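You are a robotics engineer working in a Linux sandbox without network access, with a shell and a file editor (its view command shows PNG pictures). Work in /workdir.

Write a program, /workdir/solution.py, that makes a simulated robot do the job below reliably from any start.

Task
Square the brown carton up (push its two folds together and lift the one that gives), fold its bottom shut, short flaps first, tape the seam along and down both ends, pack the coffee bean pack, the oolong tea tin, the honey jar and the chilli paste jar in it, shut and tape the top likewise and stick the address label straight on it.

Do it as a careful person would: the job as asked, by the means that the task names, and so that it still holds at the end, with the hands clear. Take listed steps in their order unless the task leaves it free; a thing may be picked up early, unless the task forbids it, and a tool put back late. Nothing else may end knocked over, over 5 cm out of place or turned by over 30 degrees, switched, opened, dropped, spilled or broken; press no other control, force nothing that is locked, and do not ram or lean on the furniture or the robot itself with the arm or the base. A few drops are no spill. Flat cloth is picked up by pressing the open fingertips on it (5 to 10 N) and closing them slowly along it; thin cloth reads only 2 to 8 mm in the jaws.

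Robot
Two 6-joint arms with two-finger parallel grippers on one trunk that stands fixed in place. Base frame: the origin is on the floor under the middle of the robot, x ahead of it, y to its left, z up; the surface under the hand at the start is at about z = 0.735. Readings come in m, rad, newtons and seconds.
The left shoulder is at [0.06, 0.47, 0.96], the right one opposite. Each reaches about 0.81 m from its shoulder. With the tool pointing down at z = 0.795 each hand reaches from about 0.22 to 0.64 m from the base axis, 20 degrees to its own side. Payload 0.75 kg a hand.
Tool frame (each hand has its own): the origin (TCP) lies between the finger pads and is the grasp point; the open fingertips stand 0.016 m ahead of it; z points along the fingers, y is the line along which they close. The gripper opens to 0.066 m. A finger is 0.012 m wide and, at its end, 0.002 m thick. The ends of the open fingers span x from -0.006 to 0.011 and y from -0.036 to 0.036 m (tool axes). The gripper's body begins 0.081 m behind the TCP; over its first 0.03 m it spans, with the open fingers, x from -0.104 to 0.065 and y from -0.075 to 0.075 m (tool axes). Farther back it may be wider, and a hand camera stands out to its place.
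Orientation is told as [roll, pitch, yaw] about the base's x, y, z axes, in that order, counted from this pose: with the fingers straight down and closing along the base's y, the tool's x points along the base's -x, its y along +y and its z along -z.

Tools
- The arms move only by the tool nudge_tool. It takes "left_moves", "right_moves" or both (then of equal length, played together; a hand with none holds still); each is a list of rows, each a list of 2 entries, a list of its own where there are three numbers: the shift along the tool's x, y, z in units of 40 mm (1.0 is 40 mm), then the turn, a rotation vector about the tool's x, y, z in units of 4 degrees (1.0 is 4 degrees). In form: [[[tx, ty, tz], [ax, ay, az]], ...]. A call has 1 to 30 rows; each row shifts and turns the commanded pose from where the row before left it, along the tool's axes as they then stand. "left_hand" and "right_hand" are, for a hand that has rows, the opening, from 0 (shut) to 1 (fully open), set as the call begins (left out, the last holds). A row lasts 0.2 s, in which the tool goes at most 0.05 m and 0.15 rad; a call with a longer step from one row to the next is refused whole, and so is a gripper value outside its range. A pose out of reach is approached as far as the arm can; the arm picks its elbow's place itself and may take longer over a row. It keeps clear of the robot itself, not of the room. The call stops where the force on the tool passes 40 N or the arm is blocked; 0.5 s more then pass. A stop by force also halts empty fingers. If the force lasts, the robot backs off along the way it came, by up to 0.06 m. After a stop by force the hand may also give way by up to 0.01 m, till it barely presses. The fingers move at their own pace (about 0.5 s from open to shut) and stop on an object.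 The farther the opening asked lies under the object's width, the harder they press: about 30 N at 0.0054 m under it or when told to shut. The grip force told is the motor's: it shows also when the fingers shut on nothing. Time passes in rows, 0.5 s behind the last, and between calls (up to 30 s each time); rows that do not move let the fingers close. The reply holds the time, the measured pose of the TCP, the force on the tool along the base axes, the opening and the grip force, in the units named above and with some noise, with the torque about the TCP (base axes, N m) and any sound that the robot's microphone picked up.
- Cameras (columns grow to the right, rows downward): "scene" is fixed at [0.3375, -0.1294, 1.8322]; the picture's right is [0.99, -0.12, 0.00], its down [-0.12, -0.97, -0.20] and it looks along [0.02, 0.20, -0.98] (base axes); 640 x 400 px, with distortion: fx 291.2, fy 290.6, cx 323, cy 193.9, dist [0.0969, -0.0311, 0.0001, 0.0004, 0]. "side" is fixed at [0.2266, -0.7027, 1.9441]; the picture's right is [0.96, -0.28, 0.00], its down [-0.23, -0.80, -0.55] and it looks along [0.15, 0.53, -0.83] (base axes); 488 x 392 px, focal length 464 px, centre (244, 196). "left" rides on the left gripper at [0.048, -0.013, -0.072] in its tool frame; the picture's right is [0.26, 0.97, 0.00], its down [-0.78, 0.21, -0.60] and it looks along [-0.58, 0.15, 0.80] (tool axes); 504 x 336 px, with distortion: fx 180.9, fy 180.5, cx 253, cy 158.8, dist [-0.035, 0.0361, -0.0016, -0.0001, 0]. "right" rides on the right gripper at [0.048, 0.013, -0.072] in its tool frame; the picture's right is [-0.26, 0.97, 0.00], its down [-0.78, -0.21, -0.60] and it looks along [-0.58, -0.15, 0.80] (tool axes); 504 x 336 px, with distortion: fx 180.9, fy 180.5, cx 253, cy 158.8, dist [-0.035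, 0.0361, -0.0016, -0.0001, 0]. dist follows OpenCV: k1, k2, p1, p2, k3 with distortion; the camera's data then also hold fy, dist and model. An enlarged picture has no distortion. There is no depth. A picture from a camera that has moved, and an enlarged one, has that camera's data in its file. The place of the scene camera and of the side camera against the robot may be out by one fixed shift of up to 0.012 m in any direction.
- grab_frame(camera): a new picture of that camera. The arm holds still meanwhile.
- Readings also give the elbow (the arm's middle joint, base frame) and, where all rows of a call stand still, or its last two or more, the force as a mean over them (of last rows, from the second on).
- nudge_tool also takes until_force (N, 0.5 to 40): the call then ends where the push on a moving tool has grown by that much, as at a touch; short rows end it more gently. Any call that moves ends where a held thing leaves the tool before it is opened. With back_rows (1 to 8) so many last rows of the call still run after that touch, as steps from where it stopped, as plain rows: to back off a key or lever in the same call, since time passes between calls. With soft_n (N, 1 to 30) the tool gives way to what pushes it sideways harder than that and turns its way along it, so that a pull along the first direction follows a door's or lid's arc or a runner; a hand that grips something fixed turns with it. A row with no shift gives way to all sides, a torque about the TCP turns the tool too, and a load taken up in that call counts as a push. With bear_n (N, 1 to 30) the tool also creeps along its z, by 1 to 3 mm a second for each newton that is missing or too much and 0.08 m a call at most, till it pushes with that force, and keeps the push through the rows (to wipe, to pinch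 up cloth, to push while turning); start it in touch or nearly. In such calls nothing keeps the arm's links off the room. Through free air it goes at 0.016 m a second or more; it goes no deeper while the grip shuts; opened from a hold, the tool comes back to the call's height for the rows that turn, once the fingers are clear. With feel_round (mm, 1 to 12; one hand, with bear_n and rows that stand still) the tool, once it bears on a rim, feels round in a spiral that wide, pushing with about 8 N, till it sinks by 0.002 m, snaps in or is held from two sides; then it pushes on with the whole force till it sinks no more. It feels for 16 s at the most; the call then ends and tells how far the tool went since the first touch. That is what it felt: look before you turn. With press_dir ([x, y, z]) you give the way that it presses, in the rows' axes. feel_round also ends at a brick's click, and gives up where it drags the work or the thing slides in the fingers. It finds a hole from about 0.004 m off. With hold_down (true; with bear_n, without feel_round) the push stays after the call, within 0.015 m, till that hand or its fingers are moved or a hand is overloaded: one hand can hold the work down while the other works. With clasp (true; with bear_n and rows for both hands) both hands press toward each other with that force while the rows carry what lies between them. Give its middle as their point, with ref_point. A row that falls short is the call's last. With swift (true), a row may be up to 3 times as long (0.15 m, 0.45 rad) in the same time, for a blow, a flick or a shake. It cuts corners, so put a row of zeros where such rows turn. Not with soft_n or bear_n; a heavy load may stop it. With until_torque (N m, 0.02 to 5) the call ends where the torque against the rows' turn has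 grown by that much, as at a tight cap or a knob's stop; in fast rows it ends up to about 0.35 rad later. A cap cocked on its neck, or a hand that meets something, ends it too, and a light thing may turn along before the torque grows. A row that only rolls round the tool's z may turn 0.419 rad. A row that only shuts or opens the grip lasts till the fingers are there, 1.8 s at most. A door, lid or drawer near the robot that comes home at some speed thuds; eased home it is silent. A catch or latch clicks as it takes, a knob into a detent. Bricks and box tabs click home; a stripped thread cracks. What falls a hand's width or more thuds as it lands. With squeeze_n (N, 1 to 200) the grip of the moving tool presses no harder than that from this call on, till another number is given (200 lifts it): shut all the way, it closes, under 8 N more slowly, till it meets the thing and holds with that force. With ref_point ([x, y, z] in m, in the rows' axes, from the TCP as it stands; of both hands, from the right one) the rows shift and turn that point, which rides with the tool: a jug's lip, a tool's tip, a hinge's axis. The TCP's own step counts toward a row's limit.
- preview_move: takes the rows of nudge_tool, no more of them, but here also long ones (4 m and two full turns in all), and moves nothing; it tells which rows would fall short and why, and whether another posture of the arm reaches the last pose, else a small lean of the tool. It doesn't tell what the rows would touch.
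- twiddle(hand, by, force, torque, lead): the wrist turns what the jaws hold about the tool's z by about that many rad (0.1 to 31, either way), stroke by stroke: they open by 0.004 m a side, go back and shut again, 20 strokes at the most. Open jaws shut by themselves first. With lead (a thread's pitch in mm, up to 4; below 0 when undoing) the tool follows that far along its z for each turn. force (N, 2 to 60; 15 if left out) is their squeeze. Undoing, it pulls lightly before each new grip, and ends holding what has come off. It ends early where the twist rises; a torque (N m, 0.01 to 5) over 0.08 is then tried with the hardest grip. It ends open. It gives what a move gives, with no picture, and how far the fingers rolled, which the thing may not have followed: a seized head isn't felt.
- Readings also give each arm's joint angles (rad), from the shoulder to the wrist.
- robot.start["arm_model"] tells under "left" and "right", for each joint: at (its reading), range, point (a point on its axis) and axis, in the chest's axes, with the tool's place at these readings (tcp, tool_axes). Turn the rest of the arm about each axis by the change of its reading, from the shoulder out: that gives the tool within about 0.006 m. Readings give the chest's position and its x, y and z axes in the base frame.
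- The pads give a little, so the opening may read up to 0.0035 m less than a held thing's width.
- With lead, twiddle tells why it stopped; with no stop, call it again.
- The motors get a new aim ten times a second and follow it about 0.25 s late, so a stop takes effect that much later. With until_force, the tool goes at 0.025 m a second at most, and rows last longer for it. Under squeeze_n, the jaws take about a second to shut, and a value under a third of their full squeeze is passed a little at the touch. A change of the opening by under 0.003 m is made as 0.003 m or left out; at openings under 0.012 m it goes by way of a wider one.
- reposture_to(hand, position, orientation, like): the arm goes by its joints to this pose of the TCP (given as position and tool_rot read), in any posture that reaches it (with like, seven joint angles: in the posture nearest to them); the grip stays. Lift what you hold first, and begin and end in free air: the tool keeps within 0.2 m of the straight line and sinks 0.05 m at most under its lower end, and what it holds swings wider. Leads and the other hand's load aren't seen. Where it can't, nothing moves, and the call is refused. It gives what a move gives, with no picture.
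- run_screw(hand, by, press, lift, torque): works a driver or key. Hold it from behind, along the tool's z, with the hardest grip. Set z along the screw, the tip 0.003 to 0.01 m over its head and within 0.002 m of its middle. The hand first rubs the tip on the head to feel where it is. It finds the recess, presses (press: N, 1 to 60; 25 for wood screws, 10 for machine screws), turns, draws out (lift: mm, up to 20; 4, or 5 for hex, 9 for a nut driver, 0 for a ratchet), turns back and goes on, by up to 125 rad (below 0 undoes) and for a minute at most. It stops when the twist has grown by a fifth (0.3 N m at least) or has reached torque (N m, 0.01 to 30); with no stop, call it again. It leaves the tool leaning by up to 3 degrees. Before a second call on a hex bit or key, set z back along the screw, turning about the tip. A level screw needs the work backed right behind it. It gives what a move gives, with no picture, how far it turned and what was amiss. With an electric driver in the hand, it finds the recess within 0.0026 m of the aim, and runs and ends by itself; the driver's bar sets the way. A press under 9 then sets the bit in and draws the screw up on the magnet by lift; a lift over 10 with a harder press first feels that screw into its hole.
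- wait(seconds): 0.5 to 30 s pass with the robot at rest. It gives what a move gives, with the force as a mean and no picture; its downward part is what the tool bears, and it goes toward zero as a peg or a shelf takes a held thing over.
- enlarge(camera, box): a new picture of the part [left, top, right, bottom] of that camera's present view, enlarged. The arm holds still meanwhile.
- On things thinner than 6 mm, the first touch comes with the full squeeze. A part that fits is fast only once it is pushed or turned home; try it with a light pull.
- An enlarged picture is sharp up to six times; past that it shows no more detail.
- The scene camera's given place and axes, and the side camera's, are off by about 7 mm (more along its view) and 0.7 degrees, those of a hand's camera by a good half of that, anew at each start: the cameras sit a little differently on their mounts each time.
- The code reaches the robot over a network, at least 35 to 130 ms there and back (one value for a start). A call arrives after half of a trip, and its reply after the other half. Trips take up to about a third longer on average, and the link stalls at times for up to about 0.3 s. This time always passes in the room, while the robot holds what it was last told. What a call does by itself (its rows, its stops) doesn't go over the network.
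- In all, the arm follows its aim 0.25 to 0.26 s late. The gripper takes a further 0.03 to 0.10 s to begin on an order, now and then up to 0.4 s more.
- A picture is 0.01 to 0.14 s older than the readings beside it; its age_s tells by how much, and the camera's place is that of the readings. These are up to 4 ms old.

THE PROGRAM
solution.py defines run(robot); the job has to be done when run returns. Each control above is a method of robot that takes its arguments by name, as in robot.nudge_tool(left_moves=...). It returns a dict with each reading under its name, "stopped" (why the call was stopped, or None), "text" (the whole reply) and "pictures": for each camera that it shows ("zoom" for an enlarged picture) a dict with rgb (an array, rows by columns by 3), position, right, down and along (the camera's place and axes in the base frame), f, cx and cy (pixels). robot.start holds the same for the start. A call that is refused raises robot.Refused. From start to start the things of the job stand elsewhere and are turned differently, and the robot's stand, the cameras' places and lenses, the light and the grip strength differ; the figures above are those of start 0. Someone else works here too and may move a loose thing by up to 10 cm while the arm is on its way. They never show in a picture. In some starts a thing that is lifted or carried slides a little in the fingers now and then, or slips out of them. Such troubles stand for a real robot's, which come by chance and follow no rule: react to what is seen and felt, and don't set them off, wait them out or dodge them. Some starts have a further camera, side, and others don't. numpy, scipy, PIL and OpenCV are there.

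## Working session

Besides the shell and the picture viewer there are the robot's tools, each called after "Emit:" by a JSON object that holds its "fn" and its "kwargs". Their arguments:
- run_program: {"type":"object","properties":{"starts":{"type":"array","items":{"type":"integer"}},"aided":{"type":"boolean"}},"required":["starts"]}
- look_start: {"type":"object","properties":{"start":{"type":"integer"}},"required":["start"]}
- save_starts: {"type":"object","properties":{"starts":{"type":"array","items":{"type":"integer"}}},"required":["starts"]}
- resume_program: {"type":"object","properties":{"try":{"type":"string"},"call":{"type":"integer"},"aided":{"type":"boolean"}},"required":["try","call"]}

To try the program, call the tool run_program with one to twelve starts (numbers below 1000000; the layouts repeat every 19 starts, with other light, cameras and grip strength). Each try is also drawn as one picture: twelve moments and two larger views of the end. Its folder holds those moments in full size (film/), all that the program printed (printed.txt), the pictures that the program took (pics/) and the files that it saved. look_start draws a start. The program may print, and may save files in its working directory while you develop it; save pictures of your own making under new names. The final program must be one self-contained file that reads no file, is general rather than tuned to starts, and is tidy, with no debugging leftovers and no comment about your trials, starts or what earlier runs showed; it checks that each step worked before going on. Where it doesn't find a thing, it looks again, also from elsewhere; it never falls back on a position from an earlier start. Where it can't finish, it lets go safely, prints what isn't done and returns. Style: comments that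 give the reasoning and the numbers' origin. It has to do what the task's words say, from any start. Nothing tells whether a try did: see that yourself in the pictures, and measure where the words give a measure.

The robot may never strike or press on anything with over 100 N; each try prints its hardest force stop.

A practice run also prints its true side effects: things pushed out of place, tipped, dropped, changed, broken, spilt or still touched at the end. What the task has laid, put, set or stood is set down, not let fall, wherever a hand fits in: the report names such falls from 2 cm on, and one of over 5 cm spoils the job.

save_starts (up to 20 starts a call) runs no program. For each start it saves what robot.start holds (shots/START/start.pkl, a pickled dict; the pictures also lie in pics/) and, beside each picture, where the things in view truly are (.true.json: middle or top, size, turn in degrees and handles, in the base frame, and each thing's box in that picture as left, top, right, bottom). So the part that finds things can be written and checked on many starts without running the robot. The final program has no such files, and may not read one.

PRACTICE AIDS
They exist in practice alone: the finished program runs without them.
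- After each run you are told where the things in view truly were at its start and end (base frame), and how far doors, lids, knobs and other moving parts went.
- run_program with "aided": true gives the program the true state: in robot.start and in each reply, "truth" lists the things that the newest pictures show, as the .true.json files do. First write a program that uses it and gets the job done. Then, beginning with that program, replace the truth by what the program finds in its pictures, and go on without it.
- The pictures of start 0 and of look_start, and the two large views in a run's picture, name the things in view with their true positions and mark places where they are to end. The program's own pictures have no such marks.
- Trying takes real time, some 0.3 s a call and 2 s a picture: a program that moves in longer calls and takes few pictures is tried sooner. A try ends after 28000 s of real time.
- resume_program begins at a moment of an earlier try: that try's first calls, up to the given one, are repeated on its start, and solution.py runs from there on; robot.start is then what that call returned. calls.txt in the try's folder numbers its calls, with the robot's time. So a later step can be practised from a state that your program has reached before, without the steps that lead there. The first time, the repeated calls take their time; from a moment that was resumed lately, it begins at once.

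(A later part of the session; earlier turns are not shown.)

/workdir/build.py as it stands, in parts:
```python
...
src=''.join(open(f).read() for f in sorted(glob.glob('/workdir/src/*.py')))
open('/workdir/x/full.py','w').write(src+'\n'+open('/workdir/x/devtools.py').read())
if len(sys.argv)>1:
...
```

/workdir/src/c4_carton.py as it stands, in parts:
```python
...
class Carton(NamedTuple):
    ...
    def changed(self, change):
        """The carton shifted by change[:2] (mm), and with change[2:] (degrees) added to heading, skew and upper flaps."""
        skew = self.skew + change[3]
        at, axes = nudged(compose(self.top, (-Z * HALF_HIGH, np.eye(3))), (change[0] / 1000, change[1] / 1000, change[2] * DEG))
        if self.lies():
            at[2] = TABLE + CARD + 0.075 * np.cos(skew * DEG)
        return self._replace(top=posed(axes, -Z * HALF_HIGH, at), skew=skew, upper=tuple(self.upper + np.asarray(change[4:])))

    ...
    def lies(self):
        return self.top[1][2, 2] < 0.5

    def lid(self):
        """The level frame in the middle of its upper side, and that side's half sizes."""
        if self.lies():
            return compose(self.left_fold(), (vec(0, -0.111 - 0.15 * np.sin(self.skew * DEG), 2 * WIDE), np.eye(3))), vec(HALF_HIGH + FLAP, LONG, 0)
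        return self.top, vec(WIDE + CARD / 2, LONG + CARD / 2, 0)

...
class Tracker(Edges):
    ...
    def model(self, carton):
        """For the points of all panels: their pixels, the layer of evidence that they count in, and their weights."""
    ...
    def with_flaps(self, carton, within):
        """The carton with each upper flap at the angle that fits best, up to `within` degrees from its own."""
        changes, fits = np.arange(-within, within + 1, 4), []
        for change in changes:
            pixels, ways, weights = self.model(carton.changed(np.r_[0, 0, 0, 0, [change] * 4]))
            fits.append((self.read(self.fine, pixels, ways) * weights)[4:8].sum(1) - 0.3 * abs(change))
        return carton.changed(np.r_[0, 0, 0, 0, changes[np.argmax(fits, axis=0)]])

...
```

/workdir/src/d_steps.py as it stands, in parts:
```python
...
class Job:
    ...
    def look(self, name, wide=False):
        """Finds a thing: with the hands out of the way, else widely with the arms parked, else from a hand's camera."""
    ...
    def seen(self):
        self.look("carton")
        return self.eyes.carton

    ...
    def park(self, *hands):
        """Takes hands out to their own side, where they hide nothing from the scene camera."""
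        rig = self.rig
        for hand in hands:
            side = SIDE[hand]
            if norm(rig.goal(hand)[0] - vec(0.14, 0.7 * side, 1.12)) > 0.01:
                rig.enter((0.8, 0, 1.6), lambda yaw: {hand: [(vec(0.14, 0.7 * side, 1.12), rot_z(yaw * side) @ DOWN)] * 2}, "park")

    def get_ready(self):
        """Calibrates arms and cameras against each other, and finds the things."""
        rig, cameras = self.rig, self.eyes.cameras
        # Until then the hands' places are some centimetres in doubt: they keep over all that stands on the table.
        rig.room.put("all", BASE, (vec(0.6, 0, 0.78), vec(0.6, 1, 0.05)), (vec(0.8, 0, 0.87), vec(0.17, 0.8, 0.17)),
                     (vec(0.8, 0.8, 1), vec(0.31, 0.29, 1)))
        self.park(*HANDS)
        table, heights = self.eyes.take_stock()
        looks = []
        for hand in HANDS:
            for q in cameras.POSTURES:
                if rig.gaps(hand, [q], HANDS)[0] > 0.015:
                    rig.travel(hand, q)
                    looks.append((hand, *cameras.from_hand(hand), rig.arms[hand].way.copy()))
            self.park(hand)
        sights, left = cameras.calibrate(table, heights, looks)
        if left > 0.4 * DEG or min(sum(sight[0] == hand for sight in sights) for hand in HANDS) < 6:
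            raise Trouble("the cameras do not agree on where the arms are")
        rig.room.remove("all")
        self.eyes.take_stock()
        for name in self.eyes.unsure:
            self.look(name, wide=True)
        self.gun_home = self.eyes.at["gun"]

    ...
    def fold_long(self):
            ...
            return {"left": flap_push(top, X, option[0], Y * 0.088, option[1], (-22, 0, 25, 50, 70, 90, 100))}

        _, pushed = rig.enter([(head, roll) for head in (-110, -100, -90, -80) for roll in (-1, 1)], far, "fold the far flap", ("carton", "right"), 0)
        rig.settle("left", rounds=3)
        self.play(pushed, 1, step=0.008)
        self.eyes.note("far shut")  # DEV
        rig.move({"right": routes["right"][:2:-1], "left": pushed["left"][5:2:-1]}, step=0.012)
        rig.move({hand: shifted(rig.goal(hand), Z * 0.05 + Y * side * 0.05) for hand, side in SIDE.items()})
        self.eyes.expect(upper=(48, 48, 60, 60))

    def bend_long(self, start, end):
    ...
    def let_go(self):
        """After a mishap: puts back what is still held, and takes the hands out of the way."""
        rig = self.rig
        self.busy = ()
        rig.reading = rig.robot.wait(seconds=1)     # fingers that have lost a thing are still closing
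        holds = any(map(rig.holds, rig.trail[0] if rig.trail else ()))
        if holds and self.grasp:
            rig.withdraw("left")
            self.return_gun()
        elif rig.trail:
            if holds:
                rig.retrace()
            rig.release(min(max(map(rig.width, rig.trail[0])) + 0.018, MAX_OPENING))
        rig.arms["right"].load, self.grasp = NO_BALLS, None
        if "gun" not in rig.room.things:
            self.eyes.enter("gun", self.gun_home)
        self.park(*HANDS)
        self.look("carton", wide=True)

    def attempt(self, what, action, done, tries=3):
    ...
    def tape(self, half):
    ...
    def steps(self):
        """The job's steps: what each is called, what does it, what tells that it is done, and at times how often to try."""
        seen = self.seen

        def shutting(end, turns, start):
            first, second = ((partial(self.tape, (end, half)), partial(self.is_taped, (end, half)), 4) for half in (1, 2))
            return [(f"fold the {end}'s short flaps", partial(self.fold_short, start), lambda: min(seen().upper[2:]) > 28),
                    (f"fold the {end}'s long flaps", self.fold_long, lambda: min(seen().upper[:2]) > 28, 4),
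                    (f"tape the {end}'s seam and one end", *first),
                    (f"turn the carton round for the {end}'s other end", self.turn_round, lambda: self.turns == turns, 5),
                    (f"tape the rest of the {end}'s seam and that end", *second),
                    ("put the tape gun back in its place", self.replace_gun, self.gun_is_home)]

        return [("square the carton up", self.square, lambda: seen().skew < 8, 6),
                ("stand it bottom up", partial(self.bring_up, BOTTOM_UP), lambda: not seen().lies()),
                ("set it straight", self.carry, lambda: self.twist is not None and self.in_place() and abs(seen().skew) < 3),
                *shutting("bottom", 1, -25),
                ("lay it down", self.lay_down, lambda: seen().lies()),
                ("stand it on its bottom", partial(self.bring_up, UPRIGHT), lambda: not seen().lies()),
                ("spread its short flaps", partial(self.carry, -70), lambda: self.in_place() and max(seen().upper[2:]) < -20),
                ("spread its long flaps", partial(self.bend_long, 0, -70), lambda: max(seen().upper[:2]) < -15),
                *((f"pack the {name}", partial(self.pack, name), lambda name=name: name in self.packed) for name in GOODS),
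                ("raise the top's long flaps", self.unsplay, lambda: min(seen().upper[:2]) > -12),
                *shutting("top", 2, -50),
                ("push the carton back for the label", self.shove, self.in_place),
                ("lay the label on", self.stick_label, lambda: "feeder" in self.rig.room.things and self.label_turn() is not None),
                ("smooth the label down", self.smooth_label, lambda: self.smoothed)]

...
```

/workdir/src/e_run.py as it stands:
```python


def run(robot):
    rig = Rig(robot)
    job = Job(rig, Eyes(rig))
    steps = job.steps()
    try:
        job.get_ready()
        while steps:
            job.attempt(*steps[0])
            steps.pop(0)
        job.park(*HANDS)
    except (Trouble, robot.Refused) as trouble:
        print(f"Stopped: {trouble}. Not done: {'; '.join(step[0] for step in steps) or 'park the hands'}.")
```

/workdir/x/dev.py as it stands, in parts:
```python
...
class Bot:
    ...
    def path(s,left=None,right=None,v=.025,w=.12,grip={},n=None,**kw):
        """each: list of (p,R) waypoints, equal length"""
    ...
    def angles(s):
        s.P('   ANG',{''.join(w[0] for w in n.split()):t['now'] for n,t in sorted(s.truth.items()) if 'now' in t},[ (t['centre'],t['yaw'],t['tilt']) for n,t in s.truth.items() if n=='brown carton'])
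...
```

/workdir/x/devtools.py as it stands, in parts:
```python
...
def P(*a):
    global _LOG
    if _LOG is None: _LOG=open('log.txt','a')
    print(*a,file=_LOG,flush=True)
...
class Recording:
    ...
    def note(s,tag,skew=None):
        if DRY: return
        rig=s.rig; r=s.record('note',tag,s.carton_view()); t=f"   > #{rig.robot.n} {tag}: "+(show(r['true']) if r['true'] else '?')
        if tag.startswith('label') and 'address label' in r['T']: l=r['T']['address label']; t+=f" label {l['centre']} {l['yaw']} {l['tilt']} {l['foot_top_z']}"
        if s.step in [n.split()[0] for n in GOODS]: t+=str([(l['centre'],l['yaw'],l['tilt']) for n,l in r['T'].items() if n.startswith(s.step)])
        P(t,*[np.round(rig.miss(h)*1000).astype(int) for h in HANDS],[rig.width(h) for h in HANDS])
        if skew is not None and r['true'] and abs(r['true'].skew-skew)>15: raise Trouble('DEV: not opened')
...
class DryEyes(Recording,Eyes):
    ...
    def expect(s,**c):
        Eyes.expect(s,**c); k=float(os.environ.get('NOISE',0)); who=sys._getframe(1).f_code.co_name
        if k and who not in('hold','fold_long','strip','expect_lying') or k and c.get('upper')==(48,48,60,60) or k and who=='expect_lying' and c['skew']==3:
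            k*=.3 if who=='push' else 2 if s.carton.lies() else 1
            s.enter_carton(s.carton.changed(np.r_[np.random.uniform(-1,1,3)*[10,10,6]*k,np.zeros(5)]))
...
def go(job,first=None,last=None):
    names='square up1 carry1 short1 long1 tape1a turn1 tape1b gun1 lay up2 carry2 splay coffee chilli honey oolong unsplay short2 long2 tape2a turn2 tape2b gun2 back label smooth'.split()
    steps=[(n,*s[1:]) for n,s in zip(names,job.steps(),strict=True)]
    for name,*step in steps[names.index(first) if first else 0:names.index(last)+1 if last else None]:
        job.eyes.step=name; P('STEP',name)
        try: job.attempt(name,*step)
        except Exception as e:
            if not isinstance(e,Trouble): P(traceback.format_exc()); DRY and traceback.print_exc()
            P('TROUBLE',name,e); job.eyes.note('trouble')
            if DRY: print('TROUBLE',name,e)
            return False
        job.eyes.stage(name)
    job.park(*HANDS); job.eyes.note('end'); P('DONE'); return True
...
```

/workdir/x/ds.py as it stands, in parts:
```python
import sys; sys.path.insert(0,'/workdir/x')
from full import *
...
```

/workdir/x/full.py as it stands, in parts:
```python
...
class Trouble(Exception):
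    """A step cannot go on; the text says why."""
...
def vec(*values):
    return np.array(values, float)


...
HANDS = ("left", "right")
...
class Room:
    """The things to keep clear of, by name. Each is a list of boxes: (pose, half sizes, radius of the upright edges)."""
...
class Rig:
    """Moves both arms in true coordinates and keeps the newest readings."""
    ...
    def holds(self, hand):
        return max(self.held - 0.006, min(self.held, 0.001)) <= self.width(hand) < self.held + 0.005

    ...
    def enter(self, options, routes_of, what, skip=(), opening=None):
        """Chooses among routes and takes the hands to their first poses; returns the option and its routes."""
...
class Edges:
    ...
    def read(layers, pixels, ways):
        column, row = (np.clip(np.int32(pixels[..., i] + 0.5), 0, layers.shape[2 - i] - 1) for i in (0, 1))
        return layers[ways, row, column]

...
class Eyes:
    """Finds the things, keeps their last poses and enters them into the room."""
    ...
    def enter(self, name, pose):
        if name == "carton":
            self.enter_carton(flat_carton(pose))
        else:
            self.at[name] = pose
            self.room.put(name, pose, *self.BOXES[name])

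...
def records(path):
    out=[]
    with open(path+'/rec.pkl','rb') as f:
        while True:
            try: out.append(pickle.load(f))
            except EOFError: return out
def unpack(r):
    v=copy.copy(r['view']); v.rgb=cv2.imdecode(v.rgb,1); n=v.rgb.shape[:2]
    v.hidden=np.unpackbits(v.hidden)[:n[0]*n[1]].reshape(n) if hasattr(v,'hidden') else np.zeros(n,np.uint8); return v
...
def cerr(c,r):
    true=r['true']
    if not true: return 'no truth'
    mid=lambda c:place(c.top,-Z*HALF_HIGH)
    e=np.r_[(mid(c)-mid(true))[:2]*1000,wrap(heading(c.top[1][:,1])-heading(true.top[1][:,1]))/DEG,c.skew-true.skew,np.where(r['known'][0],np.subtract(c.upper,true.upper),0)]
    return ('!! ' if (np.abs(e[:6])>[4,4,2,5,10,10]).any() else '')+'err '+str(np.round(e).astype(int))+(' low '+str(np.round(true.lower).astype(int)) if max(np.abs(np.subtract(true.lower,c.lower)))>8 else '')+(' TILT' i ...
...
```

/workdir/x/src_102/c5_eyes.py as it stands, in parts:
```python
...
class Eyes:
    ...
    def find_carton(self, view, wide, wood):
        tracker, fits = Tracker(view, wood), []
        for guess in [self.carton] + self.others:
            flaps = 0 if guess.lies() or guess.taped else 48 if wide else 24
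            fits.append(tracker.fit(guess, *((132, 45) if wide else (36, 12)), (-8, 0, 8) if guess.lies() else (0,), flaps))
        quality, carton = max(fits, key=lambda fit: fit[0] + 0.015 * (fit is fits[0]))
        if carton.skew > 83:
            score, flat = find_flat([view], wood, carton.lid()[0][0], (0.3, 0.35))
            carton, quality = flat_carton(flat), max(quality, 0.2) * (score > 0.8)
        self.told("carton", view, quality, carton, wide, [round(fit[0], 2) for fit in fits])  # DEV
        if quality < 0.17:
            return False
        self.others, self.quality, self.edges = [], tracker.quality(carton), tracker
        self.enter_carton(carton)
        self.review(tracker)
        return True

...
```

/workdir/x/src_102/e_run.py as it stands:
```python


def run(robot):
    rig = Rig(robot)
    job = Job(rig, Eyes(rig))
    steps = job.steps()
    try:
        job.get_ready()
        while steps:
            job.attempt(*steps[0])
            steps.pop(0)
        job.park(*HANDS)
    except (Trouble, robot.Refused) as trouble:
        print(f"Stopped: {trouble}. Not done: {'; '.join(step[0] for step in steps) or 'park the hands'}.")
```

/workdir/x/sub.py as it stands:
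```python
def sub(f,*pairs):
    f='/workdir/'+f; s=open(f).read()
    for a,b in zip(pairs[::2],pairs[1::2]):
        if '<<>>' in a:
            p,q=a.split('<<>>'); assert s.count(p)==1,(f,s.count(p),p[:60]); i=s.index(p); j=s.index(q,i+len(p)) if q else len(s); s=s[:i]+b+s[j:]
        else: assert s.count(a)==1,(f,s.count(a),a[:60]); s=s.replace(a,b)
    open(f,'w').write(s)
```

View /workdir/v/m.png

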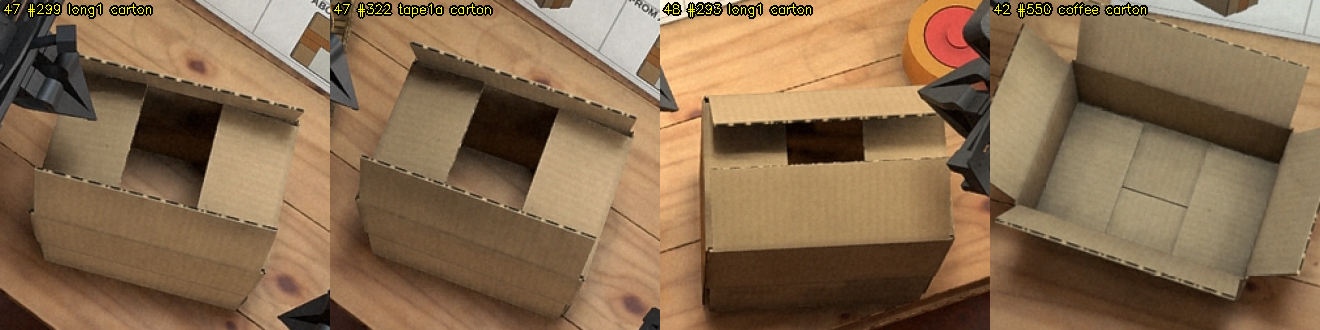

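```bash
cd /workdir && cat > /tmp/p4.py <<'E'
import sys; sys.path.insert(0,'/workdir/x')
from sub import sub
sub('src/c4_carton.py',
'''        """The carton with each upper flap at the angle that fits best, up to `within` degrees from its own."""
''','''        """The carton with each upper flap at the angle that fits best, up to `within` degrees from its own.

        A flap's edge looks the same at two angles. But a free flap rests between -36 and 54 degrees, and only a short
        one can lie lower, under the long ones."""
''',
'''            pixels, ways, weights = self.model(carton.changed(np.r_[0, 0, 0, 0, [change] * 4]))
            fits.append((self.read(self.fine, pixels, ways) * weights)[4:8].sum(1) - 0.3 * abs(change))
''','''            tried = carton.changed(np.r_[0, 0, 0, 0, [change] * 4])
            pixels, ways, weights = self.model(tried)
            beyond = np.abs(np.clip(tried.upper, -36, (54, 54, 90, 90)) - tried.upper)
            fits.append((self.read(self.fine, pixels, ways) * weights)[4:8].sum(1) - 0.3 * abs(change) - 10 * beyond)
''')
sub('src/c5_eyes.py',
'''guess.lies() or guess.taped else 48 if wide else 24''','''guess.lies() or guess.upper[0] == 90 else 60 if wide else 36''',
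'''        if quality < 0.17:
''','''        if quality < 0.17 + 0.02 * wide or carton.lid()[0][0][0] < self.corner[0]:
''')
E
python3 /tmp/p4.py && ./build.py e1.py && cat > x/h3.py <<'E'
import sys; sys.path.insert(0,'/workdir/x')
from ds import *
class E(Eyes):
    def __init__(s,r): s.carton,s.others,s.corner,s.room=r['guess'],r['others'],vec(.2,0,0),Room()
    def told(s,name,view,score,pose,wide,more=''): s.out=score,pose,more
    def review(s,e): pass
for run in sys.argv[1:]:
  last=None
  for r in records('/workdir/runs/'+run):
    if r['kind']=='look' and r['name']=='carton' and r['true'] and not r['guess'].lies() and (not r['guess'].taped):
        fix=lambda c:c._replace(upper=tuple(np.clip(c.upper,-36,(54,54,90,90)))) if c.upper[0]!=90 else c
        r['guess']=fix(r['guess']); r['others']=[fix(o) for o in r['others']]
        e=E(r); e.find_carton(unpack(r),r['wide'],r['wood']); q,c,more=e.out; err=cerr(c,r)
        if '!!' in err or q<.21: print(run[9:],r['n'],r['step'],'WIDE'*r['wide'],more,np.round(c.upper).astype(int),err)
E
cd /tmp/w; export OMP_NUM_THREADS=1; python3 /workdir/x/h3.py 102_start{42,44,48,46} > a.txt & python3 /workdir/x/h3.py 102_start{47,53,56,45} > b.txt; wait; cat a.txt b.txt | sed 's/  */ /g' | cut -c1-130
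```

```text
42 700 tape2a [0.19, 0.19] [43 56 62 74] err [ 0 0 0 -1 -1 4 -24 -13]
44 649 long2 [0.21, 0.21, 0.15] [44 56 72 73] err [ -1 0 0 -1 0 4 -15 -14]
48 293 long1 [0.23, 0.24, 0.26] [ 45 -21 79 83] !! err [ 1 1 0 -1 0 -73 -10 -6]
47 287 long1 [0.11, 0.16, 0.11] [50 48 76 78] !! err [-32 -7 0 0 34 32 -3 -2]
47 299 long1 [0.15] [-14 60 81 91] !! err [-36 -14 0 1 -30 45 2 12]
47 307 long1 [0.18] [26 57 80 77] !! err [-1 1 -1 1 12 43 1 -1]
47 322 tape1a [0.11, 0.1] [59 25 74 79] !! err [-55 -14 0 2 45 11 -5 1]
47 328 tape1a [0.16] [52 55 80 80] !! err [ 0 0 0 0 38 41 2 2]
47 338 tape1a [0.13, 0.2] [54 14 76 73] !! err [-3 0 -1 0 40 0 -2 -5]
47 351 tape1a [0.16, 0.14] [33 55 78 79] !! err [26 0 0 -2 19 41 -1 0]
47 357 tape1a WIDE [0.19, 0.19] [28 59 65 76] !! err [ 40 -3 0 6 14 46 -13 -3]
47 361 tape1a [0.16] [10 55 79 79] !! err [27 -1 0 -2 -4 42 0 0]
47 369 tape1a [0.16, 0.16] [34 56 75 74] !! err [27 0 -1 -2 20 42 -4 -4]
47 376 tape1a [0.16] [33 54 75 82] !! err [20 2 0 -1 19 40 -4 3]
47 398 tape1a [0.14, 0.14] [31 54 79 74] !! err [18 0 1 -2 17 40 1 -5]
47 404 tape1a WIDE [0.2, 0.16] [34 56 72 81] !! err [30 -1 0 5 20 42 -7 3]
47 408 tape1a [0.16] [15 42 79 75] !! err [-2 0 0 0 1 28 0 -3]
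47 413 tape1a WIDE [0.22] [ 8 19 79 77] !! err [-10 4 3 3 -6 5 1 -1]
47 435 tape1a [0.11, 0.16] [17 49 86 82] !! err [-2 -1 1 0 3 35 0 3]
47 440 tape1a WIDE [0.07, 0.09] [ 3 5 90 88] !! err [ 52 122 -39 0 -11 -9 4 10]
47 456 tape1a WIDE [0.12, 0.2] [ 6 8 82 79] !! err [-12 1 4 3 -7 -6 4 1]
47 467 tape1a [0.16, 0.14] [11 50 78 75] !! err [26 0 0 -2 -3 37 0 -4]
47 492 tape1a [0.15] [12 60 77 74] !! err [-1 0 0 -1 -1 47 -1 -4]
47 503 tape1a [0.16, 0.16] [13 58 80 86] !! err [-1 -1 0 0 0 45 1 7]
```

```bash
cd /workdir && cat > /tmp/p5.py <<'E'
import sys; sys.path.insert(0,'/workdir/x')
from sub import sub
sub('src/d_steps.py',
'''        self.eyes.expect(upper=(48, 48, 60, 60))
''','''        self.eyes.expect(upper=(46, 50, 80, 80))
        self.eyes.others = [self.eyes.carton._replace(upper=(15, 15, 80, 80))]
''',
'lambda: min(seen().upper[:2]) > 28, 4)','lambda: seen().upper[0] > 30, 4)',
'''        if "gun" not in rig.room.things:
            self.eyes.enter("gun", self.gun_home)
        self.park(*HANDS)
        self.look("carton", wide=True)
''','''        self.park(*HANDS)
''',
'''    def attempt(self, what<<>>    def tape(self, half)''','''    def recover(self):
        self.let_go()
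        if self.gun_home:
            if "gun" not in self.rig.room.things:
                self.eyes.enter("gun", self.gun_home)
            self.look("carton", wide=True)

    def attempt(self, what, action, done, tries=3):
        """Does a step till its check holds."""
        upset = False
        for left in range(tries, -1, -1):
            try:
                if upset:
                    self.recover()
                upset = False
                if done():
                    return
                if left:
                    action()
            except (Trouble, self.rig.robot.Refused) as trouble:
                print(f"While trying to {what}: {trouble}")
                P('   !! MISHAP', what, trouble); self.eyes.note("mishap")  # DEV
                upset = True
        raise Trouble(f"could not {what}")

''',
'''        return [("square the carton up"''','''        return [("find the things", self.get_ready, lambda: self.gun_home is not None, 2),
                ("square the carton up"''')
sub('x/devtools.py',"names='square up1","names='ready square up1")
open('/workdir/src/e_run.py','w').write('''

def run(robot):
    rig = Rig(robot)
    job = Job(rig, Eyes(rig))
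    steps = job.steps()
    try:
        while steps:
            job.attempt(*steps[0])
            steps.pop(0)
    except Exception as trouble:        # whatever has gone wrong, the hands are still to be freed
        print(f"Stopped: {trouble}. Not done: {'; '.join(step[0] for step in steps)}.")
    for _ in range(3):
        try:
            return job.let_go()
        except (Trouble, robot.Refused) as trouble:
            print(f"While trying to take the hands away: {trouble}")
''')
E
python3 /tmp/p5.py && ./build.py e1.py && NOISE=1 T=9 C=330 ./dry $(seq 0 18) | grep -v "^layout" ; grep -c DONE /tmp/dry/*/log.txt | grep -v ":1"; cp -r src x/src_105
```

```text
(no output)
```

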